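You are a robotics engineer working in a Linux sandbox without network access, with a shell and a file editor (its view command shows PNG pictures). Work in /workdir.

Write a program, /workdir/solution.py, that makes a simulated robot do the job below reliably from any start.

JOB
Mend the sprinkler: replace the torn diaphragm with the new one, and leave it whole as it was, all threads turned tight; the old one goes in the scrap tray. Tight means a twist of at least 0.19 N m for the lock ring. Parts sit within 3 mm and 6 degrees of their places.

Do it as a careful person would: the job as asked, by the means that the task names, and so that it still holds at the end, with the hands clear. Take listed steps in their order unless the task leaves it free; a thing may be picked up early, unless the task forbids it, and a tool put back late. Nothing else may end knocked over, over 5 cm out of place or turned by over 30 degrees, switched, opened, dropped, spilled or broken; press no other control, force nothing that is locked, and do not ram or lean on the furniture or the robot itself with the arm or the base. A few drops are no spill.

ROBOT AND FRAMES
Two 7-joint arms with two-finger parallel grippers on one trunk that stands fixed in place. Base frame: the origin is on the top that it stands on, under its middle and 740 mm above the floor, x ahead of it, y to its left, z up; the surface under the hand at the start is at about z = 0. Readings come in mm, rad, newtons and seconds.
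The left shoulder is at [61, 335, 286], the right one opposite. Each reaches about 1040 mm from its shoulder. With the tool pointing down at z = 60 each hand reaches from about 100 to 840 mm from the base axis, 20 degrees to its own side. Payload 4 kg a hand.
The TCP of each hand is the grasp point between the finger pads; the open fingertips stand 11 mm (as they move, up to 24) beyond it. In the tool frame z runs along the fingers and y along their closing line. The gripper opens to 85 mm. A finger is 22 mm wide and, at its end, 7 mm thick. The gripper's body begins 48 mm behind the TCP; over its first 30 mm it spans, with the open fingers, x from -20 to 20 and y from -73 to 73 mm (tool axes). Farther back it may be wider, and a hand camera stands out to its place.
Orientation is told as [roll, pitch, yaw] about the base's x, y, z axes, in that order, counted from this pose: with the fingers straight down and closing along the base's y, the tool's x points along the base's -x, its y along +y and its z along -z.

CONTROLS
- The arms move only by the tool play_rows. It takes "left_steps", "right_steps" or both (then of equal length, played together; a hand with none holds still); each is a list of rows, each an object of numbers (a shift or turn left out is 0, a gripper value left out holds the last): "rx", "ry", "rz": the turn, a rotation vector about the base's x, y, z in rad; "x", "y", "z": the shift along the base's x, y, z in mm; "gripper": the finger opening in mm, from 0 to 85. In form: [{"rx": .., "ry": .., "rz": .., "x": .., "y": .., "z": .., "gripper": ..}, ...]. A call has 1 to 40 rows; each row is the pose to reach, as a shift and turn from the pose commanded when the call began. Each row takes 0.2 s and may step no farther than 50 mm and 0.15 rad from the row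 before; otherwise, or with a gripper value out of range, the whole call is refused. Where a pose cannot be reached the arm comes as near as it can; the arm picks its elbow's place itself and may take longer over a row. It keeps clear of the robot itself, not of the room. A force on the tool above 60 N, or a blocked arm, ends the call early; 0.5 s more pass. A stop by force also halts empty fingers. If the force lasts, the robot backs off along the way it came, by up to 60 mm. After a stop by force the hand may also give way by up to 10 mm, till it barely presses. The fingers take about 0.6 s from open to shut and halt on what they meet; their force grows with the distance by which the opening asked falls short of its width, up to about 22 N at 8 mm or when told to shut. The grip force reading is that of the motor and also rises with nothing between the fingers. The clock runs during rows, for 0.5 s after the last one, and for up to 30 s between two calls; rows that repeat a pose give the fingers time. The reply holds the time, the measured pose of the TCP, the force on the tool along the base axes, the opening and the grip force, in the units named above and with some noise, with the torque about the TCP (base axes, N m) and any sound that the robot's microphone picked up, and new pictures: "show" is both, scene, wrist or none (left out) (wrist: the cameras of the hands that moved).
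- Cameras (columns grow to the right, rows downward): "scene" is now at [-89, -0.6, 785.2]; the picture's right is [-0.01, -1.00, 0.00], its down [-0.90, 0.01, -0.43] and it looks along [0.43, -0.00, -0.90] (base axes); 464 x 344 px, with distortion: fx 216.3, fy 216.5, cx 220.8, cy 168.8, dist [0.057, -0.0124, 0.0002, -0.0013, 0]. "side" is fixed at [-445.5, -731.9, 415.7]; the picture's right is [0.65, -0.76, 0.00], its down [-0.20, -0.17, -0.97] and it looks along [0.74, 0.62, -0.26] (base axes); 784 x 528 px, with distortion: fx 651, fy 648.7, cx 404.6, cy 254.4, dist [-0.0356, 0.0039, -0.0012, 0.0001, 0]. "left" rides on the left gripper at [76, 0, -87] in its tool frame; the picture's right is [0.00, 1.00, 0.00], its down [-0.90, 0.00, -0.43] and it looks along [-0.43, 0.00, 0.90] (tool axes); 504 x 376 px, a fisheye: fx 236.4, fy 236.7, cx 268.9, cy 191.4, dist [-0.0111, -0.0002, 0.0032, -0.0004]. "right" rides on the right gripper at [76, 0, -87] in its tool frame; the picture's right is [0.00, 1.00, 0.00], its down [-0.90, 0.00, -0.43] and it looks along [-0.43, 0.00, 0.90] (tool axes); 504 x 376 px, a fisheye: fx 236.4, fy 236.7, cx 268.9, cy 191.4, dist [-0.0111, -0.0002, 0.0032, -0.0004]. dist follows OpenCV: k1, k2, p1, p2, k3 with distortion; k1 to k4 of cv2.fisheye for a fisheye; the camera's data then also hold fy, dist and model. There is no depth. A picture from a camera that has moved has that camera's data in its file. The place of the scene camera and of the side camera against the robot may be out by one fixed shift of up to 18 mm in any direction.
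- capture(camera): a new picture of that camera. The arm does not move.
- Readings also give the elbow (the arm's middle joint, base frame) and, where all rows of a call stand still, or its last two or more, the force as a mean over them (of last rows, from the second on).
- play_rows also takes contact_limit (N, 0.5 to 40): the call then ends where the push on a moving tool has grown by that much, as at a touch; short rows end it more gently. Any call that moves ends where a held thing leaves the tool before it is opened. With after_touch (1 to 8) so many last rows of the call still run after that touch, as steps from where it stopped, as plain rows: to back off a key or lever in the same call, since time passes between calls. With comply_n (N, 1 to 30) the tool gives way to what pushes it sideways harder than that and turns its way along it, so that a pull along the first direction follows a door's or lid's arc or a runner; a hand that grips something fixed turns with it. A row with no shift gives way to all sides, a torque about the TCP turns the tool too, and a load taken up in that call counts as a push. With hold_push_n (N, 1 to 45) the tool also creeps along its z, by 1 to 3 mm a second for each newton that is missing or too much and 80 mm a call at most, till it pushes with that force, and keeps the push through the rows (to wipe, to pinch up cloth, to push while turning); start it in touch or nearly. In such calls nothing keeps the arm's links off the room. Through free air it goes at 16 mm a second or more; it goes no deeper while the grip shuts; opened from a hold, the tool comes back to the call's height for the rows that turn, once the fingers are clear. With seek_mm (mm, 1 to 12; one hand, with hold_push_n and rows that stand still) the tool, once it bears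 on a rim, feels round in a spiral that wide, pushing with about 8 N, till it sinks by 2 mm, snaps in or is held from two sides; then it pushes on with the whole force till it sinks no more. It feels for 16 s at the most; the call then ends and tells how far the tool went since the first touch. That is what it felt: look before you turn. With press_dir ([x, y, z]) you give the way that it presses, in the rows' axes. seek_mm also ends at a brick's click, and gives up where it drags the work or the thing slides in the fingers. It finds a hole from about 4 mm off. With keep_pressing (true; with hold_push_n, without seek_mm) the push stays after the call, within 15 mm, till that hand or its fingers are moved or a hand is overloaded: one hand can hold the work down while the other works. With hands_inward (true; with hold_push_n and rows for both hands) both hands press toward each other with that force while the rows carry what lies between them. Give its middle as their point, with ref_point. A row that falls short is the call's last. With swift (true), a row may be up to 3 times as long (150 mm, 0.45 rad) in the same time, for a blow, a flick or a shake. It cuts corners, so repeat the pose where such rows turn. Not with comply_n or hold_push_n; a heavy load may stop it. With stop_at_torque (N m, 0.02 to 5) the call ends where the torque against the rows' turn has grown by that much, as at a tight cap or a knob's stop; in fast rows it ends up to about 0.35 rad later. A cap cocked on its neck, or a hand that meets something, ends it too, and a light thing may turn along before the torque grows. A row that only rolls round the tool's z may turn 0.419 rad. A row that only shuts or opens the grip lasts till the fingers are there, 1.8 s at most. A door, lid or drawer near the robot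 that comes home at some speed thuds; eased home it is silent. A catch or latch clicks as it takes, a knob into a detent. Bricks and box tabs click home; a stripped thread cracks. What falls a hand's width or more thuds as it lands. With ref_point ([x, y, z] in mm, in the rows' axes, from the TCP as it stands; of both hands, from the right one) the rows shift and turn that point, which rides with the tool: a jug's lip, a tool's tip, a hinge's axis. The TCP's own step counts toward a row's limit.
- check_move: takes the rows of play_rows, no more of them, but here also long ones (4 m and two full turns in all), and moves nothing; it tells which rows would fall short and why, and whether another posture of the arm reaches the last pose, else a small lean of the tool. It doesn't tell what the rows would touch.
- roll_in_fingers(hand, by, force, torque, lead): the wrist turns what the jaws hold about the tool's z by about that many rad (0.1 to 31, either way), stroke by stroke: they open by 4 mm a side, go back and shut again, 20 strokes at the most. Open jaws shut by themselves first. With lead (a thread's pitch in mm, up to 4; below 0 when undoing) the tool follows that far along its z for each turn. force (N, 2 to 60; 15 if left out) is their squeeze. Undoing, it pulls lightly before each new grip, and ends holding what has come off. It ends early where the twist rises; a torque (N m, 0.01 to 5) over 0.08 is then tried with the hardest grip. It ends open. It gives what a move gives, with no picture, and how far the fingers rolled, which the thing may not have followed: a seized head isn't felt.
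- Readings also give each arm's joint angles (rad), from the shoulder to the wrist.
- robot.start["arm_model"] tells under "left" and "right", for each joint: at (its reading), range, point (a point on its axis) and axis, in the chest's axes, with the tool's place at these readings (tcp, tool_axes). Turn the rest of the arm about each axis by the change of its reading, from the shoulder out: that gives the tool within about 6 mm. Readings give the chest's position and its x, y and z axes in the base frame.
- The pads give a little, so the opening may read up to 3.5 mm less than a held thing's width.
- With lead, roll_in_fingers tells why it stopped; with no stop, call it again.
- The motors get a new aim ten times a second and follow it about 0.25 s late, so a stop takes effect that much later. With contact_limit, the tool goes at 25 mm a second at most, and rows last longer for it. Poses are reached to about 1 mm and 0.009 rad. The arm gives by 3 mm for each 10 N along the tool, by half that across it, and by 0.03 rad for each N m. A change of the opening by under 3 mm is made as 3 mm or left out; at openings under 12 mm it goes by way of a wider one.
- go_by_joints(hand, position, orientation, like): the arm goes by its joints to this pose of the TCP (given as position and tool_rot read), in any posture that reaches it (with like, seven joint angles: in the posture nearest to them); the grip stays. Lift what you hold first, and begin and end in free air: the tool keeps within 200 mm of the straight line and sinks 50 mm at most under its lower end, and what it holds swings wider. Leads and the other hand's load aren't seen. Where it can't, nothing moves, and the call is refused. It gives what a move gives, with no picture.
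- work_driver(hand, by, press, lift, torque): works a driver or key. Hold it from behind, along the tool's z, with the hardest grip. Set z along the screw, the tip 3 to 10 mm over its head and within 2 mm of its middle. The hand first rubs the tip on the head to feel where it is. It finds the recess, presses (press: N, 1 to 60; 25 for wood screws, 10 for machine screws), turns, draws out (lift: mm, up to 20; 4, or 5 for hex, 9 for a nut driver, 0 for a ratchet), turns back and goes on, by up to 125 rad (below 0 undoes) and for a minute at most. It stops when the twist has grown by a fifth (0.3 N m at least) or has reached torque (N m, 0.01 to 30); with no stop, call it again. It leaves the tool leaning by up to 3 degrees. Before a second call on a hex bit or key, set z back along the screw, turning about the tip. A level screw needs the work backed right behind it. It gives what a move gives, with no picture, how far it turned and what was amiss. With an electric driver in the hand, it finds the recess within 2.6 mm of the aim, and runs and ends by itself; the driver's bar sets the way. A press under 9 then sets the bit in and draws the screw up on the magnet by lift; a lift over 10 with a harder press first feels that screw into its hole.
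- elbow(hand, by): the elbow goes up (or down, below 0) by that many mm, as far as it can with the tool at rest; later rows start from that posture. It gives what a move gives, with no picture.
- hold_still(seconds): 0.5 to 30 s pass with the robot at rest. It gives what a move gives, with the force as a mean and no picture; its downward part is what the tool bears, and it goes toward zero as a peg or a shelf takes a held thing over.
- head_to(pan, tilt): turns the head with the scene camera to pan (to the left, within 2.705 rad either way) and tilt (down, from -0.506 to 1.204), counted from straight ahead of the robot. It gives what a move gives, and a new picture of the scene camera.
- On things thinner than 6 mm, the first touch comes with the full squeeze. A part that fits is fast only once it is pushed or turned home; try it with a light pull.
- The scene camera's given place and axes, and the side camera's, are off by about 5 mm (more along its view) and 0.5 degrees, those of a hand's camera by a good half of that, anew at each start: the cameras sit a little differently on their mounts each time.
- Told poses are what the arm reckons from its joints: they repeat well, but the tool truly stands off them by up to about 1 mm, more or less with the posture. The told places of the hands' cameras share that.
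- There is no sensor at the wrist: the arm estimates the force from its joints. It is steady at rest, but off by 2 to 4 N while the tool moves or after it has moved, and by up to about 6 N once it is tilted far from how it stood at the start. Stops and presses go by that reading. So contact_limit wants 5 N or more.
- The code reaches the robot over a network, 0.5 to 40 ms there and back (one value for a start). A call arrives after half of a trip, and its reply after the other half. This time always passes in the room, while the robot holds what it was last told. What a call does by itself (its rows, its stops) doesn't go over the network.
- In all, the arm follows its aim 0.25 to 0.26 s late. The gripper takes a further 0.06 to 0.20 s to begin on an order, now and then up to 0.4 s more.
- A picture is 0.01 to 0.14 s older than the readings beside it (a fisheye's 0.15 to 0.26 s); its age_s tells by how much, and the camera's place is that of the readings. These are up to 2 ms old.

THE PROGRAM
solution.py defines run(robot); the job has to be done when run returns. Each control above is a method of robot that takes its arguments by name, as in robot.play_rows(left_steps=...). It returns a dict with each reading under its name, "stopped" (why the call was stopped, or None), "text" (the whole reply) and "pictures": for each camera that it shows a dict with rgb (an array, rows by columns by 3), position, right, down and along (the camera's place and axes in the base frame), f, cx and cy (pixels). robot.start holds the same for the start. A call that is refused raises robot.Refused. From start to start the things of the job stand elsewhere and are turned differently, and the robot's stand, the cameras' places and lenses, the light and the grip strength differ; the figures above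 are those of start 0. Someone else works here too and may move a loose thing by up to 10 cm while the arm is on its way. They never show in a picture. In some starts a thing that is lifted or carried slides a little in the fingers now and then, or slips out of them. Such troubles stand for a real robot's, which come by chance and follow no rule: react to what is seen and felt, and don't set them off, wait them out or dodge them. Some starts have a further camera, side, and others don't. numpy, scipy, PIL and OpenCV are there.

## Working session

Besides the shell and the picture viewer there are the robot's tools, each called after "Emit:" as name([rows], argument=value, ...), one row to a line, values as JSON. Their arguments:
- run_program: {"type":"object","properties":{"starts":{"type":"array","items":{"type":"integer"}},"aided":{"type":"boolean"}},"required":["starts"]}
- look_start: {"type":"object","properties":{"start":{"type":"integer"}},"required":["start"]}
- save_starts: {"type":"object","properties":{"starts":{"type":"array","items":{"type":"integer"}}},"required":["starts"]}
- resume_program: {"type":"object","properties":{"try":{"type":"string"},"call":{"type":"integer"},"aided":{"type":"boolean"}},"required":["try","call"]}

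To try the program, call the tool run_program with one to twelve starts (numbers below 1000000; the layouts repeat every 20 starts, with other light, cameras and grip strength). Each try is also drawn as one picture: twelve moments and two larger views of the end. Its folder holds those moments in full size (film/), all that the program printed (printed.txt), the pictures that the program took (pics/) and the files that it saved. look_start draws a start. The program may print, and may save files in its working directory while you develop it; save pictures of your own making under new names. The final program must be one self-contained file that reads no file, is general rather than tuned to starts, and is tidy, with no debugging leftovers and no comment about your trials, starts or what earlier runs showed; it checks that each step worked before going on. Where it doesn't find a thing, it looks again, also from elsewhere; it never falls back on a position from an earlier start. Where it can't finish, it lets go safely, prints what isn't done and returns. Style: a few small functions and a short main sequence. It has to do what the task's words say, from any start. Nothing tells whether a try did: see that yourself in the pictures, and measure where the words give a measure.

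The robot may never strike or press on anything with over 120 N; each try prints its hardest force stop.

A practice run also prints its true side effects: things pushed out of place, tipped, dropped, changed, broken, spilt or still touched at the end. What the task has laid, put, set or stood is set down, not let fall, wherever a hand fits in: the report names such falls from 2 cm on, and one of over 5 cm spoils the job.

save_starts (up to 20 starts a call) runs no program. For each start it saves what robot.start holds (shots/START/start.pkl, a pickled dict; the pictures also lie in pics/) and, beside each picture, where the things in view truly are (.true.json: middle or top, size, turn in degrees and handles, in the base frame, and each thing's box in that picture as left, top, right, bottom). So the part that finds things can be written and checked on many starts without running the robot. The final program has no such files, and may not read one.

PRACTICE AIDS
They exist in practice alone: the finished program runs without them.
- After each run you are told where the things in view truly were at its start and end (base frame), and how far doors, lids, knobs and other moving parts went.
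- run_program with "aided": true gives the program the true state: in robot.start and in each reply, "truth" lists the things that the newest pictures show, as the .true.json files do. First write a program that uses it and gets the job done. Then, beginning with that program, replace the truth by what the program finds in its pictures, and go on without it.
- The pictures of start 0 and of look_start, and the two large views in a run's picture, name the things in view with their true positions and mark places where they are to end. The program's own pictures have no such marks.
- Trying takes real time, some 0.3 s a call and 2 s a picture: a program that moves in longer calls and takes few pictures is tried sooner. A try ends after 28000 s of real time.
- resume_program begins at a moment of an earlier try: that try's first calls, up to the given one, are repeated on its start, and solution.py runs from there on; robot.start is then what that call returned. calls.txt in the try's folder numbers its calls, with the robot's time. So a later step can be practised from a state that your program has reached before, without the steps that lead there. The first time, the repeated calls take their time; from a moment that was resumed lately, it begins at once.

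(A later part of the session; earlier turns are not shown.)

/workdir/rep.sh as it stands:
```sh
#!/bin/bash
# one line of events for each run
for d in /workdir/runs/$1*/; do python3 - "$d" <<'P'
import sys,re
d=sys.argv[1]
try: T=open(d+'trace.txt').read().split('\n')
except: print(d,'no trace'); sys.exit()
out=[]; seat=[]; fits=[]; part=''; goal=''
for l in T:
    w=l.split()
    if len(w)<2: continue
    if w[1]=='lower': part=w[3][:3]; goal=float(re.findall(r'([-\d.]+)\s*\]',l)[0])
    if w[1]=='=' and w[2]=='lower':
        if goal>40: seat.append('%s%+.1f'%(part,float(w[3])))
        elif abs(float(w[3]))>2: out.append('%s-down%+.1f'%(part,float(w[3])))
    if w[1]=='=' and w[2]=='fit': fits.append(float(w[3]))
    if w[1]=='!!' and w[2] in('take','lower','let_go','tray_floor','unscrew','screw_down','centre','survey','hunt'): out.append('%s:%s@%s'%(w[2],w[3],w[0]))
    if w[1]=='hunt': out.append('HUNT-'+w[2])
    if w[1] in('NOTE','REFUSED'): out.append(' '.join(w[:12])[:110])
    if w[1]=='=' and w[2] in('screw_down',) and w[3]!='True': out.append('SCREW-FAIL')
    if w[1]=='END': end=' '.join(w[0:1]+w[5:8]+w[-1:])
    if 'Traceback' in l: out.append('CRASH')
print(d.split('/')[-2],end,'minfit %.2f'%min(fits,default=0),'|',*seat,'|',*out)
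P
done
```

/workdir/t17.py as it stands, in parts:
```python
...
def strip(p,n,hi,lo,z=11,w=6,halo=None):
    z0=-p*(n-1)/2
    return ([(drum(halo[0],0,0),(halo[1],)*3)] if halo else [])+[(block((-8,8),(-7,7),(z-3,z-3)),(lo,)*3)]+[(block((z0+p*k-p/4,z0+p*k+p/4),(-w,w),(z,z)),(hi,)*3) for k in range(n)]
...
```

Emit:
run_program(starts=[160,161,162,163,164,165,166,167,168,169,170,172], aided=true)

```text
start 160: the program ran to its end; ended at 605 s after 351 calls; force stops 0; side effects: none; picture: runs/040_start160/film.png
truly, at the start (base frame, mm): diaphragm middle [126.0, -205.0, 11.0], turned 53.0 degrees; valve bonnet middle [160.0, 20.0, 80.0], turned -90.0 degrees; lock ring middle [160.0, 20.0, 60.0], turned -90.0 degrees; valve scrap top [285.0, -180.0, 4.0], turned -90.0 degrees; leaflet middle [399.0, 142.0, 133.0], turned -101.0 degrees
truly, at the end (base frame, mm): diaphragm middle [160.0, 21.0, 69.0], turned -90.0 degrees; valve bonnet middle [160.0, 20.0, 80.0], turned -86.0 degrees; lock ring middle [160.0, 20.0, 60.0], turned 44.0 degrees; torn diaphragm middle [287.0, -179.0, 15.0], turned -109.0 degrees; valve scrap top [285.0, -180.0, 4.0], turned -90.0 degrees

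start 161: the program ran to its end; ended at 490 s after 293 calls; force stops 0; side effects: none; picture: runs/040_start161/film.png
truly, at the start (base frame, mm): diaphragm middle [171.0, -133.0, 11.0], turned -86.0 degrees; valve bonnet middle [260.0, 120.0, 80.0], turned -90.0 degrees; lock ring middle [260.0, 120.0, 60.0], turned -90.0 degrees; valve scrap top [385.0, -80.0, 4.0], turned -90.0 degrees; leaflet middle [604.0, 216.0, 133.0], turned -87.0 degrees; scrap tray middle [385.0, -80.0, 11.0], turned -90.0 degrees
truly, at the end (base frame, mm): diaphragm middle [260.0, 119.0, 69.0], turned -82.0 degrees; valve bonnet middle [260.0, 120.0, 80.0], turned -91.0 degrees; lock ring middle [260.0, 120.0, 60.0], turned 38.0 degrees; torn diaphragm middle [384.0, -81.0, 15.0], turned -73.0 degrees; valve scrap top [385.0, -80.0, 4.0], turned -90.0 degrees; long divider middle [331.0, -810.0, 24.0], turned -90.0 degrees; long divider middle [298.0, -810.0, 24.0], turned -90.0 degrees; short divider middle [265.0, -810.0, 24.0], turned -90.0 degrees; short divider middle [232.0, -810.0, 24.0], turned -90.0 degrees; slotted block middle [265.0, -810.0, 9.0], turned -90.0 degrees; name plate middle [199.0, -810.0, 25.0], turned -90.0 degrees

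start 162: the program ran to its end; ended at 544 s after 329 calls; force stops 0; side effects: none; picture: runs/040_start162/film.png
truly, at the start (base frame, mm): diaphragm middle [45.0, -194.0, 11.0], turned -76.0 degrees; valve bonnet middle [160.0, 20.0, 80.0], turned -90.0 degrees; lock ring middle [160.0, 20.0, 60.0], turned -90.0 degrees; valve scrap top [285.0, -180.0, 4.0], turned -90.0 degrees; leaflet middle [453.0, 60.0, 133.0], turned -90.0 degrees
truly, at the end (base frame, mm): valve bonnet middle [160.0, 19.0, 80.0], turned -90.0 degrees; lock ring middle [160.0, 20.0, 60.0], turned 46.0 degrees; torn diaphragm middle [287.0, -179.0, 15.0], turned -109.0 degrees; valve scrap top [285.0, -180.0, 4.0], turned -90.0 degrees

start 163: the program ran to its end; ended at 484 s after 296 calls; force stops 0; side effects: none; picture: runs/040_start163/film.png
truly, at the start (base frame, mm): diaphragm middle [230.0, 127.0, 11.0], turned 146.0 degrees; valve bonnet middle [420.0, 40.0, 80.0], turned 180.0 degrees; lock ring middle [420.0, 40.0, 60.0], turned 180.0 degrees; valve scrap top [220.0, -85.0, 4.0], turned 180.0 degrees; leaflet middle [538.0, -237.0, 133.0], turned 172.0 degrees; scrap tray middle [220.0, -85.0, 11.0], turned 180.0 degrees
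truly, at the end (base frame, mm): diaphragm middle [420.0, 40.0, 69.0], turned 149.0 degrees; valve bonnet middle [420.0, 40.0, 80.0], turned 180.0 degrees; lock ring middle [420.0, 40.0, 60.0], turned -48.0 degrees; torn diaphragm middle [220.0, -84.0, 15.0], turned 176.0 degrees; valve scrap top [220.0, -85.0, 4.0], turned 180.0 degrees

start 164: the program ran to its end; ended at 527 s after 319 calls; force stops 0; side effects: none; picture: runs/040_start164/film.png
truly, at the start (base frame, mm): diaphragm middle [110.0, -22.0, 11.0], turned 39.0 degrees; valve bonnet middle [260.0, 120.0, 80.0], turned -90.0 degrees; lock ring middle [260.0, 120.0, 60.0], turned -90.0 degrees; valve scrap top [342.0, -119.0, 4.0], turned -74.0 degrees; leaflet middle [570.0, 41.0, 133.0], turned -84.0 degrees; scrap tray middle [342.0, -119.0, 11.0], turned -74.0 degrees
truly, at the end (base frame, mm): diaphragm middle [261.0, 120.0, 69.0], turned -174.0 degrees; valve bonnet middle [260.0, 120.0, 80.0], turned -89.0 degrees; lock ring middle [260.0, 120.0, 60.0], turned 38.0 degrees; torn diaphragm middle [343.0, -121.0, 15.0], turned -102.0 degrees; valve scrap top [342.0, -119.0, 4.0], turned -74.0 degrees; long divider middle [331.0, -810.0, 24.0], turned -90.0 degrees; long divider middle [298.0, -810.0, 24.0], turned -90.0 degrees; short divider middle [265.0, -810.0, 24.0], turned -90.0 degrees; short divider middle [232.0, -810.0, 24.0], turned -90.0 degrees; slotted block middle [265.0, -810.0, 9.0], turned -90.0 degrees; name plate middle [199.0, -810.0, 25.0], turned -90.0 degrees

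start 165: the program ran to its end; ended at 490 s after 296 calls; force stops 0; side effects: none; picture: runs/040_start165/film.png
truly, at the start (base frame, mm): diaphragm middle [200.0, -81.0, 11.0], turned -101.0 degrees; valve bonnet middle [310.0, 70.0, 80.0], turned -90.0 degrees; lock ring middle [310.0, 70.0, 60.0], turned -90.0 degrees; valve scrap top [435.0, -130.0, 4.0], turned -90.0 degrees; scrap tray middle [435.0, -130.0, 11.0], turned -90.0 degrees; leaflet middle [628.0, 159.0, 133.0], turned -87.0 degrees
truly, at the end (base frame, mm): diaphragm middle [310.0, 69.0, 69.0], turned 10.0 degrees; valve bonnet middle [310.0, 70.0, 80.0], turned -90.0 degrees; lock ring middle [310.0, 70.0, 60.0], turned 38.0 degrees; torn diaphragm middle [435.0, -130.0, 15.0], turned -69.0 degrees; valve scrap top [435.0, -130.0, 4.0], turned -90.0 degrees

start 166: the program ran to its end; ended at 578 s after 362 calls; force stops 0; side effects: none; picture: runs/040_start166/film.png
truly, at the start (base frame, mm): diaphragm middle [155.0, -85.0, 11.0], turned -78.0 degrees; valve bonnet middle [160.0, 120.0, 80.0], turned -90.0 degrees; lock ring middle [160.0, 120.0, 60.0], turned -90.0 degrees; valve scrap top [285.0, -80.0, 4.0], turned -90.0 degrees; leaflet middle [445.0, 257.0, 133.0], turned -94.0 degrees; scrap tray middle [285.0, -80.0, 11.0], turned -90.0 degrees
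truly, at the end (base frame, mm): diaphragm middle [160.0, 120.0, 69.0], turned 110.0 degrees; valve bonnet middle [160.0, 120.0, 80.0], turned -98.0 degrees; lock ring middle [160.0, 120.0, 60.0], turned 38.0 degrees; torn diaphragm middle [286.0, -80.0, 15.0], turned -94.0 degrees; valve scrap top [285.0, -80.0, 4.0], turned -90.0 degrees; long divider middle [231.0, -810.0, 24.0], turned -90.0 degrees

start 167: the program ran to its end; ended at 526 s after 322 calls; force stops 0; side effects: none; picture: runs/040_start167/film.png
truly, at the start (base frame, mm): diaphragm middle [108.0, -150.0, 11.0], turned 24.0 degrees; valve bonnet middle [160.0, 70.0, 80.0], turned -90.0 degrees; lock ring middle [160.0, 70.0, 60.0], turned -90.0 degrees; valve scrap top [245.0, -157.0, 4.0], turned 92.0 degrees; leaflet middle [477.0, 46.0, 133.0], turned -101.0 degrees; scrap tray middle [245.0, -157.0, 11.0], turned 92.0 degrees
truly, at the end (base frame, mm): diaphragm middle [160.0, 70.0, 69.0], turned 108.0 degrees; valve bonnet middle [160.0, 70.0, 80.0], turned -42.0 degrees; lock ring middle [160.0, 70.0, 60.0], turned 45.0 degrees; torn diaphragm middle [244.0, -154.0, 15.0], turned -94.0 degrees; valve scrap top [245.0, -157.0, 4.0], turned 92.0 degrees

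start 168: the program ran to its end; ended at 508 s after 319 calls; force stops 0; side effects: none; picture: runs/040_start168/film.png
truly, at the start (base frame, mm): diaphragm middle [375.0, -18.0, 11.0], turned 102.0 degrees; valve bonnet middle [260.0, 70.0, 80.0], turned -90.0 degrees; lock ring middle [260.0, 70.0, 60.0], turned -90.0 degrees; valve scrap top [385.0, -130.0, 4.0], turned -90.0 degrees; scrap tray middle [385.0, -130.0, 11.0], turned -90.0 degrees; leaflet middle [594.0, 126.0, 133.0], turned -95.0 degrees
truly, at the end (base frame, mm): diaphragm middle [260.0, 70.0, 69.0], turned 105.0 degrees; valve bonnet middle [260.0, 70.0, 80.0], turned -86.0 degrees; lock ring middle [260.0, 70.0, 60.0], turned 41.0 degrees; torn diaphragm middle [385.0, -130.0, 15.0], turned -53.0 degrees; valve scrap top [385.0, -130.0, 4.0], turned -90.0 degrees

start 169: the program ran to its end; ended at 483 s after 294 calls; force stops 0; side effects: none; picture: runs/040_start169/film.png
truly, at the start (base frame, mm): diaphragm middle [130.0, -79.0, 11.0], turned -21.0 degrees; valve bonnet middle [310.0, 70.0, 80.0], turned -90.0 degrees; lock ring middle [310.0, 70.0, 60.0], turned -90.0 degrees; valve scrap top [435.0, -130.0, 4.0], turned -90.0 degrees; leaflet middle [579.0, 182.0, 133.0], turned -103.0 degrees; scrap tray middle [435.0, -130.0, 11.0], turned -90.0 degrees
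truly, at the end (base frame, mm): diaphragm middle [310.0, 70.0, 69.0], turned -14.0 degrees; valve bonnet middle [310.0, 70.0, 80.0], turned -90.0 degrees; lock ring middle [310.0, 70.0, 60.0], turned 41.0 degrees; torn diaphragm middle [435.0, -131.0, 15.0], turned -69.0 degrees; valve scrap top [435.0, -130.0, 4.0], turned -90.0 degrees

start 170: the program ran to its end; ended at 490 s after 293 calls; force stops 0; side effects: none; picture: runs/040_start170/film.png
truly, at the start (base frame, mm): diaphragm middle [200.0, -131.0, 11.0], turned -171.0 degrees; valve bonnet middle [260.0, 70.0, 80.0], turned -90.0 degrees; lock ring middle [260.0, 70.0, 60.0], turned -90.0 degrees; valve scrap top [385.0, -130.0, 4.0], turned -90.0 degrees; leaflet middle [574.0, 204.0, 133.0], turned -87.0 degrees; scrap tray middle [385.0, -130.0, 11.0], turned -90.0 degrees
truly, at the end (base frame, mm): diaphragm middle [260.0, 70.0, 69.0], turned -133.0 degrees; valve bonnet middle [260.0, 69.0, 80.0], turned -90.0 degrees; lock ring middle [260.0, 70.0, 60.0], turned 39.0 degrees; torn diaphragm middle [384.0, -131.0, 15.0], turned -58.0 degrees; valve scrap top [385.0, -130.0, 4.0], turned -90.0 degrees

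start 172: the program ran to its end; ended at 569 s after 333 calls; force stops 0; side effects: none; picture: runs/040_start172/film.png
truly, at the start (base frame, mm): diaphragm middle [96.0, -23.0, 11.0], turned -164.0 degrees; valve bonnet middle [210.0, 20.0, 80.0], turned -90.0 degrees; lock ring middle [210.0, 20.0, 60.0], turned -90.0 degrees; valve scrap top [335.0, -180.0, 4.0], turned -90.0 degrees; leaflet middle [449.0, 121.0, 133.0], turned -96.0 degrees; scrap tray middle [335.0, -180.0, 11.0], turned -90.0 degrees
truly, at the end (base frame, mm): diaphragm middle [210.0, 20.0, 69.0], turned -59.0 degrees; valve bonnet middle [210.0, 20.0, 80.0], turned -91.0 degrees; lock ring middle [210.0, 20.0, 60.0], turned 40.0 degrees; torn diaphragm middle [335.0, -181.0, 15.0], turned -96.0 degrees; valve scrap top [335.0, -180.0, 4.0], turned -90.0 degrees
```

```bash
cd /workdir; ./rep.sh 040 | cut -c1-300; cat runs/040_start*/printed.txt | head
```

```text
040_start160 605.4 [160.15 19.89 0. left minfit 0.56 | new+4.1 new+1.5 spr+0.0 bon-0.5 loc-2.7 | tor-down+5.6
040_start161 490.4 [259.84 119.95 0. left minfit 0.58 | new-0.1 spr-1.7 bon-0.3 loc-0.1 |
040_start162 543.6 [160.17 19.97 0. left minfit 0.60 | new+5.2 new+0.0 spr-2.9 bon+0.0 loc+0.3 | tor-down+2.7
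040_start163 484.0 [420.31 39.62 0. left minfit 0.63 | new-0.1 spr-1.1 bon-0.3 loc-0.1 |
040_start164 527.1 [259.95 120.36 0. left minfit 0.57 | new-0.6 spr-2.4 bon+0.0 loc+0.1 |
040_start165 490.1 [309.98 70.2 0. left minfit 0.55 | new+0.1 spr-1.7 bon-0.4 loc-0.2 |
040_start166 578.4 [159.7 119.19 0. right minfit 0.22 | new-0.2 spr-1.8 bon-0.5 loc-0.7 | take:Lost@435.1 HUNT-lock
040_start167 526.3 [159.81 69.8 0. left minfit 0.19 | new-0.1 spr-2.3 bon-0.4 loc+0.1 | take:Lost@337.1 HUNT-bonnet
040_start168 508.0 [260.2 69.79 0. left minfit 0.56 | new+0.0 spr-2.5 bon-0.4 loc-0.2 | bon-down+2.9
040_start169 482.9 [310.02 70.28 0. left minfit 0.51 | new-0.4 spr-2.5 bon-0.6 loc+0.0 |
040_start170 490.3 [260.35 69.76 0. left minfit 0.53 | new-0.3 spr-2.9 bon-0.4 loc+0.1 |
040_start172 569.5 [209.88 19.95 0. left minfit 0.52 | new+0.2 spr-0.4 bon-0.1 loc-0.2 |
```

```bash
cd /workdir && grep PIC runs/040_start162/trace.txt | tail -7 | cut -c1-150; for d in runs/03[4-9]_* runs/040_*; do grep -A12 "twist_home [lr]" $d/trace.txt | grep -B1 "= twist_home" | head -1 | awk '{printf "%s ",$NF}'; done; echo
```

```text
 351.1       PIC 16 #219 left dia[160, 20, 58] spr[179, -220, 0] bon[280, -60, 0] rin[280, 20, 0] torn[287, -179, 4] tra[285, -180, 0]
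 379.8       PIC 17 #237 left dia[160, 19, 58] spr[160, 19, 73] bon[280, -60, 0] rin[280, 20, 0] torn[287, -179, 4] tra[285, -180, 0]
 388.5       PIC 18 #244 left dia[160, 19, 58] bon[280, -60, 0] rin[280, 20, 0] torn[287, -179, 4] tra[285, -180, 0]
 414.0       PIC 19 #262 left dia[160, 19, 58] bon[160, 19, 61] rin[280, 20, 0] torn[287, -179, 4] tra[285, -180, 0]
 422.2         PIC 20 #269 left dia[160, 19, 58] bon[160, 19, 61] rin[280, 20, 0] torn[287, -179, 4] tra[285, -180, 0]
 447.6         PIC 21 #287 left dia[160, 19, 58] bon[160, 19, 61] rin[160, 20, 58] torn[287, -179, 4] tra[285, -180, 0]
 532.2   PIC 22 #323 left dia[160, 19, 58] bon[160, 19, 61] rin[160, 20, 50] torn[287, -179, 4] tra[285, -180, 0]
0.56 0.11 0.74 1.06 0.7 0.59 0.6 0.56 0.64 0.65 0.68 0.82 0.89 0.67 0.65 1.12 0.94 0.66 0.97 0.64 0.62 0.51 0.65 0.5 1.12 0.51 0.78 0.51 0.5 0.59 0.96 0.9 0.99 0.53 0.84 1.1 0.89 0.58 grep: runs/037_start152/trace.txt: No such file or directory
```

Emit:
run_program(starts=[173,174,175,176,177,178,179,180,182,184,186,191], aided=true)

```text
start 173: the program ran to its end; ended at 502 s after 301 calls; force stops 0; side effects: none; picture: runs/041_start173/film.png
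truly, at the start (base frame, mm): diaphragm middle [305.0, 40.0, 11.0], turned -101.0 degrees; valve bonnet middle [210.0, 70.0, 80.0], turned -90.0 degrees; lock ring middle [210.0, 70.0, 60.0], turned -90.0 degrees; valve scrap top [285.0, -196.0, 4.0], turned 86.0 degrees; leaflet middle [534.0, 85.0, 133.0], turned -86.0 degrees; scrap tray middle [285.0, -196.0, 11.0], turned 86.0 degrees
truly, at the end (base frame, mm): diaphragm middle [210.0, 70.0, 69.0], turned -120.0 degrees; valve bonnet middle [211.0, 70.0, 80.0], turned -91.0 degrees; lock ring middle [210.0, 70.0, 60.0], turned 42.0 degrees; torn diaphragm middle [284.0, -195.0, 15.0], turned -54.0 degrees; valve scrap top [285.0, -196.0, 4.0], turned 86.0 degrees

start 174: the program ran to its end; ended at 639 s after 396 calls; force stops 0; side effects: none; picture: runs/041_start174/film.png
truly, at the start (base frame, mm): diaphragm middle [402.0, 147.0, 11.0], turned 45.0 degrees; valve bonnet middle [260.0, 120.0, 80.0], turned -90.0 degrees; lock ring middle [260.0, 120.0, 60.0], turned -90.0 degrees; valve scrap top [385.0, -80.0, 4.0], turned -90.0 degrees; scrap tray middle [385.0, -80.0, 11.0], turned -90.0 degrees; leaflet middle [597.0, 97.0, 133.0], turned -85.0 degrees
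truly, at the end (base frame, mm): diaphragm middle [260.0, 120.0, 69.0], turned 129.0 degrees; valve bonnet middle [260.0, 120.0, 80.0], turned 29.0 degrees; lock ring middle [260.0, 120.0, 60.0], turned 40.0 degrees; torn diaphragm middle [384.0, -79.0, 15.0], turned -70.0 degrees; valve scrap top [385.0, -80.0, 4.0], turned -90.0 degrees; long divider middle [331.0, -810.0, 24.0], turned -90.0 degrees; long divider middle [298.0, -810.0, 24.0], turned -90.0 degrees; short divider middle [265.0, -810.0, 24.0], turned -90.0 degrees; short divider middle [232.0, -810.0, 24.0], turned -90.0 degrees; slotted block middle [265.0, -810.0, 9.0], turned -90.0 degrees; name plate middle [199.0, -810.0, 25.0], turned -90.0 degrees

start 175: the program ran to its end; ended at 489 s after 299 calls; force stops 0; side effects: none; picture: runs/041_start175/film.png
truly, at the start (base frame, mm): diaphragm middle [158.0, -123.0, 11.0], turned 76.0 degrees; valve bonnet middle [260.0, 120.0, 80.0], turned -90.0 degrees; lock ring middle [260.0, 120.0, 60.0], turned -90.0 degrees; valve scrap top [385.0, -80.0, 4.0], turned -90.0 degrees; leaflet middle [538.0, 216.0, 133.0], turned -87.0 degrees; scrap tray middle [385.0, -80.0, 11.0], turned -90.0 degrees
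truly, at the end (base frame, mm): diaphragm middle [260.0, 119.0, 69.0], turned -162.0 degrees; valve bonnet middle [260.0, 120.0, 80.0], turned -89.0 degrees; lock ring middle [260.0, 120.0, 60.0], turned 39.0 degrees; torn diaphragm middle [384.0, -80.0, 15.0], turned -70.0 degrees; valve scrap top [385.0, -80.0, 4.0], turned -90.0 degrees; long divider middle [331.0, -810.0, 24.0], turned -90.0 degrees; long divider middle [298.0, -810.0, 24.0], turned -90.0 degrees; short divider middle [265.0, -810.0, 24.0], turned -90.0 degrees; short divider middle [232.0, -810.0, 24.0], turned -90.0 degrees; slotted block middle [265.0, -810.0, 9.0], turned -90.0 degrees; name plate middle [199.0, -810.0, 25.0], turned -90.0 degrees

start 176: the program ran to its end; ended at 738 s after 495 calls; force stops 0; side effects: none; picture: runs/041_start176/film.png
truly, at the start (base frame, mm): diaphragm middle [39.0, -170.0, 11.0], turned -80.0 degrees; valve bonnet middle [110.0, 20.0, 80.0], turned -90.0 degrees; lock ring middle [110.0, 20.0, 60.0], turned -90.0 degrees; valve scrap top [235.0, -180.0, 4.0], turned -90.0 degrees; leaflet middle [429.0, -19.0, 133.0], turned -86.0 degrees; scrap tray middle [235.0, -180.0, 11.0], turned -90.0 degrees
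truly, at the end (base frame, mm): diaphragm middle [110.0, 20.0, 69.0], turned 79.0 degrees; valve bonnet middle [110.0, 20.0, 80.0], turned -91.0 degrees; lock ring middle [110.0, 20.0, 60.0], turned -60.0 degrees; torn diaphragm middle [235.0, -180.0, 15.0], turned -90.0 degrees; valve scrap top [235.0, -181.0, 4.0], turned -90.0 degrees

start 177: the program ran to its end; ended at 537 s after 321 calls; force stops 0; side effects: none; picture: runs/041_start177/film.png
truly, at the start (base frame, mm): diaphragm middle [311.0, 225.0, 11.0], turned 47.0 degrees; valve bonnet middle [210.0, 170.0, 80.0], turned -90.0 degrees; lock ring middle [210.0, 170.0, 60.0], turned -90.0 degrees; valve scrap top [335.0, -30.0, 4.0], turned -90.0 degrees; scrap tray middle [335.0, -30.0, 11.0], turned -90.0 degrees; leaflet middle [528.0, 252.0, 133.0], turned -96.0 degrees
truly, at the end (base frame, mm): diaphragm middle [210.0, 171.0, 69.0], turned -167.0 degrees; valve bonnet middle [210.0, 170.0, 80.0], turned -91.0 degrees; lock ring middle [210.0, 170.0, 60.0], turned 48.0 degrees; torn diaphragm middle [336.0, -33.0, 15.0], turned -90.0 degrees; valve scrap top [335.0, -30.0, 4.0], turned -90.0 degrees; long divider middle [281.0, -760.0, 24.0], turned -90.0 degrees; long divider middle [248.0, -760.0, 24.0], turned -90.0 degrees; short divider middle [215.0, -760.0, 24.0], turned -90.0 degrees; short divider middle [182.0, -760.0, 24.0], turned -90.0 degrees; glazed lid middle [420.0, -760.0, 14.0], turned -90.0 degrees; slotted block middle [215.0, -760.0, 9.0], turned -90.0 degrees; name plate middle [149.0, -760.0, 25.0], turned -90.0 degrees

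start 178: the program ran to its end; ended at 722 s after 438 calls; force stops 0; side effects: none; picture: runs/041_start178/film.png
truly, at the start (base frame, mm): diaphragm middle [-5.0, -208.0, 11.0], turned -109.0 degrees; valve bonnet middle [110.0, -30.0, 80.0], turned -90.0 degrees; lock ring middle [110.0, -30.0, 60.0], turned -90.0 degrees; valve scrap top [235.0, -230.0, 4.0], turned -90.0 degrees; leaflet middle [320.0, 86.0, 133.0], turned -94.0 degrees
truly, at the end (base frame, mm): diaphragm middle [110.0, -30.0, 69.0], turned 85.0 degrees; valve bonnet middle [110.0, -30.0, 80.0], turned -88.0 degrees; lock ring middle [110.0, -30.0, 60.0], turned -57.0 degrees; torn diaphragm middle [234.0, -232.0, 15.0], turned -89.0 degrees; valve scrap top [235.0, -230.0, 4.0], turned -90.0 degrees

start 179: the program ran to its end; ended at 493 s after 297 calls; force stops 0; side effects: none; picture: runs/041_start179/film.png
truly, at the start (base frame, mm): diaphragm middle [134.0, -149.0, 11.0], turned -151.0 degrees; valve bonnet middle [210.0, 70.0, 80.0], turned -90.0 degrees; lock ring middle [210.0, 70.0, 60.0], turned -90.0 degrees; valve scrap top [335.0, -130.0, 4.0], turned -90.0 degrees; leaflet middle [441.0, 188.0, 133.0], turned -73.0 degrees; scrap tray middle [335.0, -130.0, 11.0], turned -90.0 degrees
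truly, at the end (base frame, mm): diaphragm middle [210.0, 70.0, 69.0], turned -52.0 degrees; valve bonnet middle [210.0, 70.0, 80.0], turned -91.0 degrees; lock ring middle [210.0, 70.0, 60.0], turned 41.0 degrees; torn diaphragm middle [335.0, -130.0, 15.0], turned -55.0 degrees; valve scrap top [335.0, -130.0, 4.0], turned -90.0 degrees

start 180: the program ran to its end; ended at 558 s after 334 calls; force stops 0; side effects: none; picture: runs/041_start180/film.png
truly, at the start (base frame, mm): diaphragm middle [126.0, -205.0, 11.0], turned 53.0 degrees; valve bonnet middle [160.0, 20.0, 80.0], turned -90.0 degrees; lock ring middle [160.0, 20.0, 60.0], turned -90.0 degrees; valve scrap top [285.0, -180.0, 4.0], turned -90.0 degrees; leaflet middle [399.0, 142.0, 133.0], turned -101.0 degrees; scrap tray middle [285.0, -180.0, 11.0], turned -90.0 degrees
truly, at the end (base frame, mm): diaphragm middle [160.0, 20.0, 69.0], turned -55.0 degrees; valve bonnet middle [160.0, 20.0, 80.0], turned -90.0 degrees; lock ring middle [160.0, 20.0, 60.0], turned 53.0 degrees; torn diaphragm middle [287.0, -180.0, 15.0], turned -109.0 degrees; valve scrap top [285.0, -181.0, 4.0], turned -90.0 degrees

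start 182: the program ran to its end; ended at 635 s after 399 calls; force stops 0; side effects: none; picture: runs/041_start182/film.png
truly, at the start (base frame, mm): diaphragm middle [45.0, -194.0, 11.0], turned -76.0 degrees; valve bonnet middle [160.0, 20.0, 80.0], turned -90.0 degrees; lock ring middle [160.0, 20.0, 60.0], turned -90.0 degrees; valve scrap top [285.0, -180.0, 4.0], turned -90.0 degrees; leaflet middle [453.0, 60.0, 133.0], turned -90.0 degrees; scrap tray middle [285.0, -180.0, 11.0], turned -90.0 degrees
truly, at the end (base frame, mm): diaphragm middle [160.0, 20.0, 69.0], turned 41.0 degrees; valve bonnet middle [160.0, 20.0, 80.0], turned -86.0 degrees; lock ring middle [160.0, 20.0, 60.0], turned 43.0 degrees; torn diaphragm middle [287.0, -180.0, 15.0], turned -109.0 degrees; valve scrap top [285.0, -180.0, 4.0], turned -90.0 degrees

start 184: the program ran to its end; ended at 561 s after 343 calls; force stops 0; side effects: none; picture: runs/041_start184/film.png
truly, at the start (base frame, mm): diaphragm middle [110.0, -22.0, 11.0], turned 39.0 degrees; valve bonnet middle [260.0, 120.0, 80.0], turned -90.0 degrees; lock ring middle [260.0, 120.0, 60.0], turned -90.0 degrees; valve scrap top [342.0, -119.0, 4.0], turned -74.0 degrees; scrap tray middle [342.0, -119.0, 11.0], turned -74.0 degrees; leaflet middle [570.0, 41.0, 133.0], turned -84.0 degrees
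truly, at the end (base frame, mm): diaphragm middle [260.0, 119.0, 69.0], turned 155.0 degrees; valve bonnet middle [260.0, 120.0, 80.0], turned -85.0 degrees; lock ring middle [260.0, 120.0, 60.0], turned 41.0 degrees; torn diaphragm middle [342.0, -119.0, 15.0], turned -102.0 degrees; valve scrap top [342.0, -119.0, 4.0], turned -74.0 degrees; long divider middle [331.0, -810.0, 24.0], turned -90.0 degrees; long divider middle [298.0, -810.0, 24.0], turned -90.0 degrees; short divider middle [265.0, -810.0, 24.0], turned -90.0 degrees; short divider middle [232.0, -810.0, 24.0], turned -90.0 degrees; slotted block middle [265.0, -810.0, 9.0], turned -90.0 degrees; name plate middle [199.0, -810.0, 25.0], turned -90.0 degrees

start 186: the program ran to its end; ended at 690 s after 444 calls; force stops 0; side effects: none; picture: runs/041_start186/film.png
truly, at the start (base frame, mm): diaphragm middle [155.0, -85.0, 11.0], turned -78.0 degrees; valve bonnet middle [160.0, 120.0, 80.0], turned -90.0 degrees; lock ring middle [160.0, 120.0, 60.0], turned -90.0 degrees; valve scrap top [285.0, -80.0, 4.0], turned -90.0 degrees; leaflet middle [445.0, 257.0, 133.0], turned -94.0 degrees; scrap tray middle [285.0, -80.0, 11.0], turned -90.0 degrees
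truly, at the end (base frame, mm): diaphragm middle [160.0, 121.0, 69.0], turned 111.0 degrees; valve bonnet middle [160.0, 120.0, 80.0], turned -89.0 degrees; lock ring middle [160.0, 120.0, 60.0], turned 33.0 degrees; torn diaphragm middle [286.0, -81.0, 15.0], turned -94.0 degrees; valve scrap top [285.0, -80.0, 4.0], turned -90.0 degrees; long divider middle [231.0, -810.0, 24.0], turned -90.0 degrees

start 191: the program ran to its end; ended at 598 s after 362 calls; force stops 0; side effects: none; picture: runs/041_start191/film.png
truly, at the start (base frame, mm): diaphragm middle [94.0, -198.0, 11.0], turned 63.0 degrees; valve bonnet middle [160.0, 120.0, 80.0], turned -90.0 degrees; lock ring middle [160.0, 120.0, 60.0], turned -90.0 degrees; valve scrap top [251.0, -104.0, 4.0], turned 81.0 degrees; leaflet middle [481.0, 172.0, 133.0], turned -81.0 degrees; scrap tray middle [251.0, -104.0, 11.0], turned 81.0 degrees
truly, at the end (base frame, mm): diaphragm middle [160.0, 120.0, 69.0], turned -83.0 degrees; valve spring middle [160.0, 120.0, 81.0], turned -103.0 degrees; valve bonnet middle [160.0, 120.0, 80.0], turned -93.0 degrees; lock ring middle [160.0, 120.0, 60.0], turned 41.0 degrees; torn diaphragm middle [252.0, -106.0, 15.0], turned -105.0 degrees; valve scrap top [251.0, -104.0, 4.0], turned 81.0 degrees; long divider middle [231.0, -810.0, 24.0], turned -90.0 degrees
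```

```bash
cd /workdir; ./rep.sh 041 | cut -c1-300; cat runs/041_start*/printed.txt | head
```

```text
041_start173 502.3 [210.22 70.01 0. left minfit 0.52 | new+0.0 spr-2.0 bon+0.6 loc+0.4 |
041_start174 638.6 [260.1 119.99 0. left minfit 0.14 | new+4.4 new+1.3 spr-3.1 bon-0.1 loc+0.2 | bon-down+8.2 bon-down+8.1 218.0 NOTE play_rows ['heard: thud'] lower:Lost@219.1 HUNT-bonnet bon-down+4.8 let_go:Lost@444.9 HUNT-bonnet
041_start175 488.6 [260.17 120.32 0. left minfit 0.60 | new+1.5 spr-2.8 bon-0.4 loc+0.3 |
041_start176 737.6 [109.84 20. 0. left minfit 0.49 | new+4.1 new-0.2 spr-2.1 bon-0.2 loc+0.2 |
041_start177 537.3 [210.04 170.05 0. right minfit 0.14 | new-0.2 spr-0.8 bon-0.2 loc+0.2 | take:Lost@282.6 HUNT-new
041_start178 721.8 [109.94 -30.05 0. left minfit 0.51 | new-0.5 spr-3.1 bon+0.0 loc+0.4 |
041_start179 492.6 [210.68 70.35 0. left minfit 0.58 | new+0.4 spr-1.4 bon-0.3 loc+0.0 |
041_start180 558.2 [160.44 19.91 0. left minfit 0.13 | new+0.3 spr+0.1 bon-0.6 loc+1.2 | tor-down+2.6 take:Lost@281.9 HUNT-new
041_start182 634.7 [159.93 20. 0. left minfit 0.54 | new+3.9 new-0.2 spr-3.1 bon+0.2 loc+0.4 | 223.7 NOTE play_rows ['heard: thud'] lower:Lost@224.8 HUNT-spring lower:Blocked@416.4 spr-down-3.2
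041_start184 560.5 [260. 119.84 0. left minfit 0.55 | new+0.4 spr-2.6 bon-0.6 loc-0.1 | take:Lost@307.6 HUNT-new
041_start186 690.4 [159.49 120.18 0. right minfit 0.56 | new+5.0 new+0.1 spr-1.8 bon-0.4 loc+15.9 loc+16.1 loc-0.3 |
041_start191 598.1 [160.49 120.09 0. right minfit 0.60 | new-0.6 spr-2.3 bon-0.5 loc+0.3 | take:Lost@294.2 HUNT-new
```

```bash
cd /workdir && grep -A16 "twist_home [lr]" runs/034_start122/trace.txt | cut -c1-130 | head -24; echo; awk '/ lock $/{f=1} f' runs/041_start186/trace.txt | grep -v "way_out\|swing\|VIA" | head -42 | cut -c1-170
```

```text
 470.0     twist_home left [159.55  19.44  58.  ] -0.52
 470.7       . #291    [159.9  19.1  78.7] yaw -0.537 w 59.2 F [-0.1 -0.4 -0.7] Tz 0.21
 471.4       . #292    [159.9  19.1  78.7] yaw -0.559 w 59.2 F [-1.2 -0.2 -0.7] Tz 0.16
 472.2       . #293    [159.9  19.1  78.6] yaw -0.579 w 59.2 F [-0.8  0.5 -0.6] Tz 0.14
 472.9       . #294    [159.9  19.1  78.6] yaw -0.597 w 59.2 F [-1.8 -0.1  0.2] Tz 0.16
 473.6       . #295    [159.9  19.1  78.6] yaw -0.619 w 59.2 F [-0.4 -0.5  0.3] Tz 0.19
 474.3       . #296    [159.9  19.1  78.6] yaw -0.642 w 59.2 F [ 0.  -0.8 -0.7] Tz 0.19
 475.0       . #297    [159.9  19.1  78.6] yaw -0.658 w 59.2 F [-0.3 -0.8 -0.6] Tz 0.11
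 475.7       . #298    [159.8  19.1  78.6] yaw -0.681 w 59.2 F [-0.4 -1.6 -0.3] Tz 0.1
 476.4       . #299    [159.8  19.1  78.6] yaw -0.697 w 59.2 F [-1.  -1.9 -0.5] Tz 0.09
 477.1       . #300    [159.8  19.1  78.6] yaw -0.718 w 59.2 F [-1.2 -1.9 -1.5] Tz 0.14
 477.9       . #301    [159.8  19.   78.6] yaw -0.740 w 59.2 F [-1.1 -0.8 -2.3] Tz 0.11
 477.9     = twist_home False
 479.4     . #302 72.0   [159.8  19.1  78.5] yaw -0.740 w 72.5 F [-0.9 -0.3 -2.4] Tz 0.07
 487.0     . #305 0.0   [159.3  19.6  78.3] yaw 2.475 w 59.2 F [-0.6 -0.9 -0.2] Tz -0.09
 493.1     . #306 [0.42]   [159.9  18.9  76.7] yaw -0.524 w 59.2 F [ 1.  -0.7 -0.7] Tz -0.08
 494.2     . #307 72.0   [159.8  18.9  76.7] yaw -0.524 w 72.5 F [ 0.1 -0.6 -0.8] Tz -0.07
--
 543.4     twist_home left [159.55  19.44  58.  ] -0.52
 544.1       . #323    [159.7  19.   72.3] yaw 1.950 w 60.0 F [-0.2 -2.8 -0.1] Tz 0.21
 544.8       . #324    [159.7  19.   72.3] yaw 1.936 w 60.0 F [-0.2 -2.6 -0.8] Tz 0.4
 545.5       . #325    [159.7  19.   72.2] yaw 1.932 w 60.0 F [-0.8 -2.7 -0.8] Tz 0.83
 545.5     = twist_home True
 546.7     . #326 72.0   [159.7  20.   72.3] yaw 1.906 w 72.0 F [ 1.2 -0.3  1.1] Tz 0.19

 475.1 lock 
 475.1   bring  lock ring valve
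 475.1     take  lock ring (right,left)
 479.9       sight  right lock ring [280.47 160.76  22.     5.49   0.     0.  ]
 481.9         PIC 22 #308 right dia[160, 121, 58] bon[160, 121, 61] rin[281, 159, 0] torn[286, -81, 4] tra[285, -80, 0]
 481.9         = fit 0.78 [280.46 160.71   0.  ] 
 485.0       . #310 [10]   [280.1 160.5  21.6] yaw -0.791 w 84.0 F [-0.5 -0.6  1.1] Tz 0.0
 492.7     = take (right,0.00)
 492.7     lower  right lock ring [159.49 120.18  58.  ]
 500.6       . #322 [6]  STOP the force on the tool  [159.8 119.9  95.9] yaw -1.485 w 59.7 F [0.1 0.2 1.4] Tz -0.09
 500.6     = lower 15.90
 500.6     lay_aside  right lock ring (right) 0.00
 500.6       lower  right lock ring [280. 160.   0.] 0.00
 510.7         . #328 [6]  STOP the force on the tool  [279.8 160.1  21.6] yaw -0.644 w 59.7 F [ 0.6 -1.1  0.6] Tz 0.15
 510.7       = lower -0.40
 510.7       let_go  right lock ring [280. 160.   0.]
 512.0         sight  right lock ring [279.8  160.1   21.6    5.64  -0.     0.  ]
 514.0           PIC 23 #332 right dia[160, 121, 58] bon[160, 121, 61] rin[281, 160, 0] torn[286, -81, 4] tra[285, -80, 0]
 514.0           = fit 0.78 [279.99 160.79   0.  ] 
 514.0     check_below  lock ring
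 518.2       sight  right bonnet [159.49 120.18  96.     4.79   0.     0.  ]
 519.9         PIC 24 #338 right dia[160, 121, 58] bon[160, 121, 61] rin[281, 160, 0] torn[286, -81, 4] tra[285, -80, 0]
 519.9         = fit 0.70 [159.98 120.38  61.  ] 
 519.9     take  lock ring (right,left)
 525.4       sight  right lock ring [279.99 160.79  22.     5.94   0.     0.  ]
 527.3         PIC 25 #345 right dia[160, 121, 58] bon[160, 121, 61] rin[281, 160, 0] torn[286, -81, 4] tra[285, -80, 0]
 527.3         = fit 0.77 [279.86 160.86   0.  ] 
 530.4       . #347 [10]   [279.7 160.4  21.6] yaw -0.342 w 84.0 F [0.  0.2 1.9] Tz -0.01
 538.3     = take (right,0.00)
 538.3     lower  right lock ring [159.49 120.18  58.  ]
 546.4       . #359 [6]  STOP the force on the tool  [159.4 120.4  96.1] yaw -1.487 w 59.7 F [-0.7 -0.1  1.2] Tz 0.0
 546.4     = lower 16.10
 546.4     lay_aside  right lock ring (right) 0.00
 546.4       lower  right lock ring [280. 160.   0.] 0.00
 556.8         . #365 [6]  STOP the force on the tool  [279.6 160.7  21.9] yaw -0.640 w 59.7 F [ 0.3 -0.7  1.7] Tz 0.09
 556.8       = lower -0.10
 556.8       let_go  right lock ring [280. 160.   0.]
 558.1         sight  right lock ring [279.6  160.7   21.9    5.64   0.    -0.  ]
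 560.0           PIC 26 #369 right dia[160, 121, 58] bon[160, 120, 61] rin[281, 160, 0] torn[286, -81, 4] tra[285, -80, 0]
 560.0           = fit 0.79 [280.18 160.72   0.  ] 
 560.0     check_below  lock ring
 564.1       sight  right bonnet [159.49 120.18  96.     4.79   0.     0.  ]
```

```bash
cd /workdir && awk '$1>=425 && $1<=500' runs/041_start174/trace.txt | grep -v "way_out\|swing\|VIA" | cut -c1-190 | head -40
```

```text
 425.4     . #270 [10]   [ 212.6 -192.2   24.2] yaw 0.804 w 60.4 F [1.2 0.8 0.8] Tz 0.09
 429.7   = take (left,0.95)
 429.7   lay_aside  left bonnet (left) 0.95
 429.7     lower  left bonnet [400. 220.   0.] 0.95
 441.3       . #279 [6]  STOP the force on the tool  [398.7 239.2  32.5] yaw 1.625 w 35.3 F [ 1.6  0.5 -1. ] Tz -0.13
 441.3     = lower 4.85
 441.3     let_go  left bonnet [400. 220.   0.]
 442.4       sight  left bonnet [398.7  239.2   32.5    1.62   0.95  -0.01]
 443.9         . #281    [397.2 261.1  88. ] yaw 1.628 w 60.1 F [ 1.4  1.1 -0.6] Tz -0.08
 444.9         PIC 21 #283 left dia[260, 120, 58] spr[260, 120, 73] bon[402, 266, 0] rin[379, 60, 0] torn[384, -79, 4] tra[385, -80, 0]
 444.9         = fit 0.14 [401.39 219.8    0.  ] rest 1 heading 270
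 444.9       !! sight Lost 
 444.9     !! let_go Lost 
 444.9   !! lay_aside Lost 
 444.9   hunt  bonnet
 450.1     POSTURE 0.57 [ 0.35  0.28  0.18  2.05 -0.07  0.82  0.98] [-0.11  0.31 -0.39  2.04  0.16  0.83  0.73] left
 452.8     PIC 22 #289 left dia[260, 120, 58] spr[260, 120, 73] bon[402, 266, 0] rin[379, 60, 0] torn[384, -79, 4] tra[385, -80, 0]
 452.8     = best (0.80,[400.77 266.85   0.  ],0.00,tilt0) (0.38,[336.84 251.93   0.  ],0.00,tilt98)
 464.5     sight  left bonnet [400.77 266.85  35.     3.11   0.     0.  ]
 466.4       PIC 23 #296 left dia[260, 120, 58] bon[402, 266, 0] rin[379, 60, 0] torn[384, -79, 4] tra[385, -80, 0]
 466.4       = fit 0.82 [401.21 266.66   0.  ] 
 466.4   check_below  bonnet
 471.6     sight  left spring [260.1  119.99 100.     2.03   0.     0.  ]
 473.3       PIC 24 #302 left dia[260, 120, 58] spr[260, 120, 73] bon[402, 266, 0] rin[379, 60, 0] torn[384, -79, 4] tra[385, -80, 0]
 473.3       = fit 0.65 [259.98 120.02  73.  ] 
 473.3   take  bonnet (left,right)
 478.9     sight  left bonnet [401.21 266.66  35.     3.11   0.     0.  ]
 480.9       PIC 25 #309 left dia[260, 120, 58] bon[402, 266, 0] rin[379, 60, 0] torn[384, -79, 4] tra[385, -80, 0]
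 480.9       = fit 0.83 [401.03 266.85   0.  ] 
 484.1     . #311 [10]   [400.4 267.2  34.9] yaw 3.107 w 60.1 F [2.1 0.2 0.8] Tz 0.11
 494.0   = take (left,0.00)
 494.0   lower  left bonnet [260.1  119.99  61.  ]
 498.5     POSTURE 0.48 [ 0.06  0.29 -0.9   2.18  0.32  0.81 -0.05] [ 0.45  0.2  -0.42  2.18  0.12  0.78  0.17] left
```

```bash
cd /workdir && for r in 041_start176 041_start174 040_start162 041_start186 033_start112; do echo $r; grep -B1 -E "= lower ([3-5]\.|15\.9)" runs/$r/trace.txt | grep "#" | cut -c1-110 | awk '$0 ~ / (9[0-9]|10[0-9])\.[0-9]\]/'; done; grep -n "seek" *.py src/*.py | head -5
cat > solution.py <<'E'
import numpy as np
def run(robot):
    s=robot.start; side='left' if s['left_position'][2]<200 else 'right'
    show=lambda r:print(r['time'],r[side+'_position'],r[side+'_contact_force'],r[side+'_width'],r['stopped'],[l for l in r['text'].split('\n') if l.strip() and not l.startswith(('left_','right_','chest','head','time','stops so far'))][:3])
    show(s)
    show(robot.play_rows(**{side+'_steps':[{'z':0.0}]*2},hold_push_n=6,seek_mm=2.5))
    show(robot.hold_still(seconds=0.5))
    show(robot.play_rows(**{side+'_steps':[{'gripper':s[side+'_width']+12}]*2}))
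    robot.play_rows(**{side+'_steps':[{'z':20.},{'z':50.}]})
    r=robot.capture(camera=side); print([(t['name'],t['centre'],t['tilt'],t['foot_top_z']) for t in r['truth'] if t['centre'][2]>50 and t['name']!='leaflet'])
E
```

```text
041_start176
 423.1     . #282 [6]  STOP the force on the tool  [109.6  20.1  91.6] yaw -3.051 w 12.3 F [ 0.   0.3 -2.7] Tz
041_start174
 332.4     . #201 [6]  STOP the force on the tool  [260.3 119.8  91.9] yaw 2.028 w 12.5 F [2.3 0.6 1.6] Tz 0.0
040_start162
 293.7     . #177 [6]  STOP the force on the tool  [160.1  20.2  92.7] yaw 0.982 w 12.5 F [ 2.1 -0.1  0.8] Tz 
041_start186
 354.2     . #216 [6]  STOP the force on the tool  [158.9 120.1  92.5] yaw -1.487 w 12.9 F [ 0.3 -0.5  1.9] Tz
 500.6       . #322 [6]  STOP the force on the tool  [159.8 119.9  95.9] yaw -1.485 w 59.7 F [0.1 0.2 1.4] Tz 
033_start112
 409.5     . #247 [6]  STOP the force on the tool  [210.4  20.1 104.2] yaw 1.719 w 13.6 F [-0.9  0.   0.1] Tz 
 461.5     . #284 [6]  STOP the force on the tool  [210.5  20.1 104.5] yaw 1.719 w 13.6 F [ 1.4 -0.5 -0.3] Tz 
 513.4     . #321 [6]  STOP the force on the tool  [210.7  19.7 103.7] yaw 1.721 w 13.6 F [-0.8  0.2  3.3] Tz 
```

Emit:
resume_program(try="041_start186", call=322, aided=true)

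```text
start 186: the program crashed; ended at 508 s after 5 calls; force stops 0; side effects: none; picture: runs/042_start186/film.png
truly, at the start (base frame, mm): diaphragm middle [155.0, -85.0, 11.0], turned -78.0 degrees; valve bonnet middle [160.0, 120.0, 80.0], turned -90.0 degrees; lock ring middle [160.0, 120.0, 60.0], turned -90.0 degrees; valve scrap top [285.0, -80.0, 4.0], turned -90.0 degrees; leaflet middle [445.0, 257.0, 133.0], turned -94.0 degrees; scrap tray middle [285.0, -80.0, 11.0], turned -90.0 degrees
truly, at the end (base frame, mm): diaphragm middle [160.0, 121.0, 69.0], turned 111.0 degrees; valve bonnet middle [161.0, 120.0, 80.0], turned -90.0 degrees; lock ring middle [160.0, 120.0, 68.0], turned -148.0 degrees; torn diaphragm middle [286.0, -81.0, 15.0], turned -94.0 degrees; valve scrap top [285.0, -80.0, 4.0], turned -90.0 degrees; scrap tray middle [285.0, -80.0, 11.0], turned -90.0 degrees; leaflet middle [445.0, 257.0, 133.0], turned -94.0 degrees
500.6 [159.9, 120.0, 96.1] [0.1, 0.2, 1.4] 59.7 stopped in row 9 (right hand): the force on the tool changed by as much as was asked; the commanded pose now lies on the row's line, as far along as the tool got ["right joints allow a turn about the tool's z of: [4.014, -3.665]", "stopped in row 9 (right hand): the force on the tool changed by as much as was asked; the commanded pose now lies on the row's line, as far along as the tool got"]
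504.7 [159.5, 121.1, 79.7] [0.5, -0.6, 3.0] 59.7 stopped in row 2 (right hand): it sank and bears again, or is held from two sides; the commanded pose is now the measured one ["right joints allow a turn about the tool's z of: [4.014, -3.665]", 'the right tool went since the first touch: [-0.2, -0.1, -16.1]', 'stopped in row 2 (right hand): it sank and bears again, or is held from two sides; the commanded pose is now the measured one']
505.7 [159.5, 121.1, 79.7] [0.7, -0.7, 2.7] 59.7 None []
507.0 [159.5, 121.1, 79.7] [0.8, -1.0, 2.6] 72.0 None ["right joints allow a turn about the tool's z of: [4.014, -3.665]"]
Traceback (most recent call last):
  File "solution.py", line 10, in run
    r=robot.capture(camera=side); print([(t['name'],t['centre'],t['tilt'],t['foot_top_z']) for t in r['truth'] if t['centre'][2]>50 and t['name']!='leaflet'])
                                                                                                                  ~^^^^^^^^^^
KeyError: 'centre'
```

```bash
cd /workdir && cat > solution.py <<'E'
import numpy as np
def run(robot):
    s=robot.start; side='left' if s['left_position'][2]<200 else 'right'
    show=lambda r:print(r['time'],r[side+'_position'],r[side+'_contact_force'],r[side+'_width'],(r['stopped'] or '')[30:110],[l for l in r['text'].split('\n') if 'since' in l])
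    show(s)
    show(robot.play_rows(**{side+'_steps':[{'z':0.0}]*2},hold_push_n=6,seek_mm=2.5))
    robot.play_rows(**{side+'_steps':[{'gripper':s[side+'_width']+12}]*2})
    robot.play_rows(**{side+'_steps':[{'z':20.},{'z':50.}]})
    r=robot.capture(camera=side); print([(t['name'],t['centre'],t['tilt'],t['foot_top_z']) for t in r['truth'] if t.get('centre',[0]*3)[2]>50 and t['name']!='leaflet'])
E
```

```text
(no output)
```

Emit:
resume_program(try="041_start186", call=216, aided=true)

```text
start 186: the program ran to its end; ended at 369 s after 4 calls; force stops 0; side effects: none; picture: runs/043_start186/film.png
truly, at the start (base frame, mm): diaphragm middle [155.0, -85.0, 11.0], turned -78.0 degrees; valve bonnet middle [160.0, 120.0, 80.0], turned -90.0 degrees; lock ring middle [160.0, 120.0, 60.0], turned -90.0 degrees; valve scrap top [285.0, -80.0, 4.0], turned -90.0 degrees; leaflet middle [445.0, 257.0, 133.0], turned -94.0 degrees; scrap tray middle [285.0, -80.0, 11.0], turned -90.0 degrees
truly, at the end (base frame, mm): diaphragm middle [161.0, 120.0, 69.0], turned 110.0 degrees; valve spring middle [281.0, 260.0, 8.0], turned -90.0 degrees; valve bonnet middle [260.0, 60.0, 19.0], turned -164.0 degrees; lock ring middle [281.0, 159.0, 10.0], turned -91.0 degrees; torn diaphragm middle [286.0, -81.0, 15.0], turned -94.0 degrees; valve scrap top [285.0, -80.0, 4.0], turned -90.0 degrees; scrap tray middle [285.0, -80.0, 11.0], turned -90.0 degrees; leaflet middle [445.0, 257.0, 133.0], turned -94.0 degrees
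354.2 [159.2, 120.0, 92.5] [0.3, -0.5, 1.9] 12.9 : the force on the tool changed by as much as was asked; the commanded pose now  []
367.3 [161.7, 119.2, 87.5] [-0.8, -1.0, 1.4] 12.3  it sank and bears again, or is held from two sides; the commanded pose is now t ['the right tool went since the first touch: [2.8, -0.7, -4.4]']
[('diaphragm', [161.0, 120.0, 69.0], 0, [58.0, 80.0])]
```

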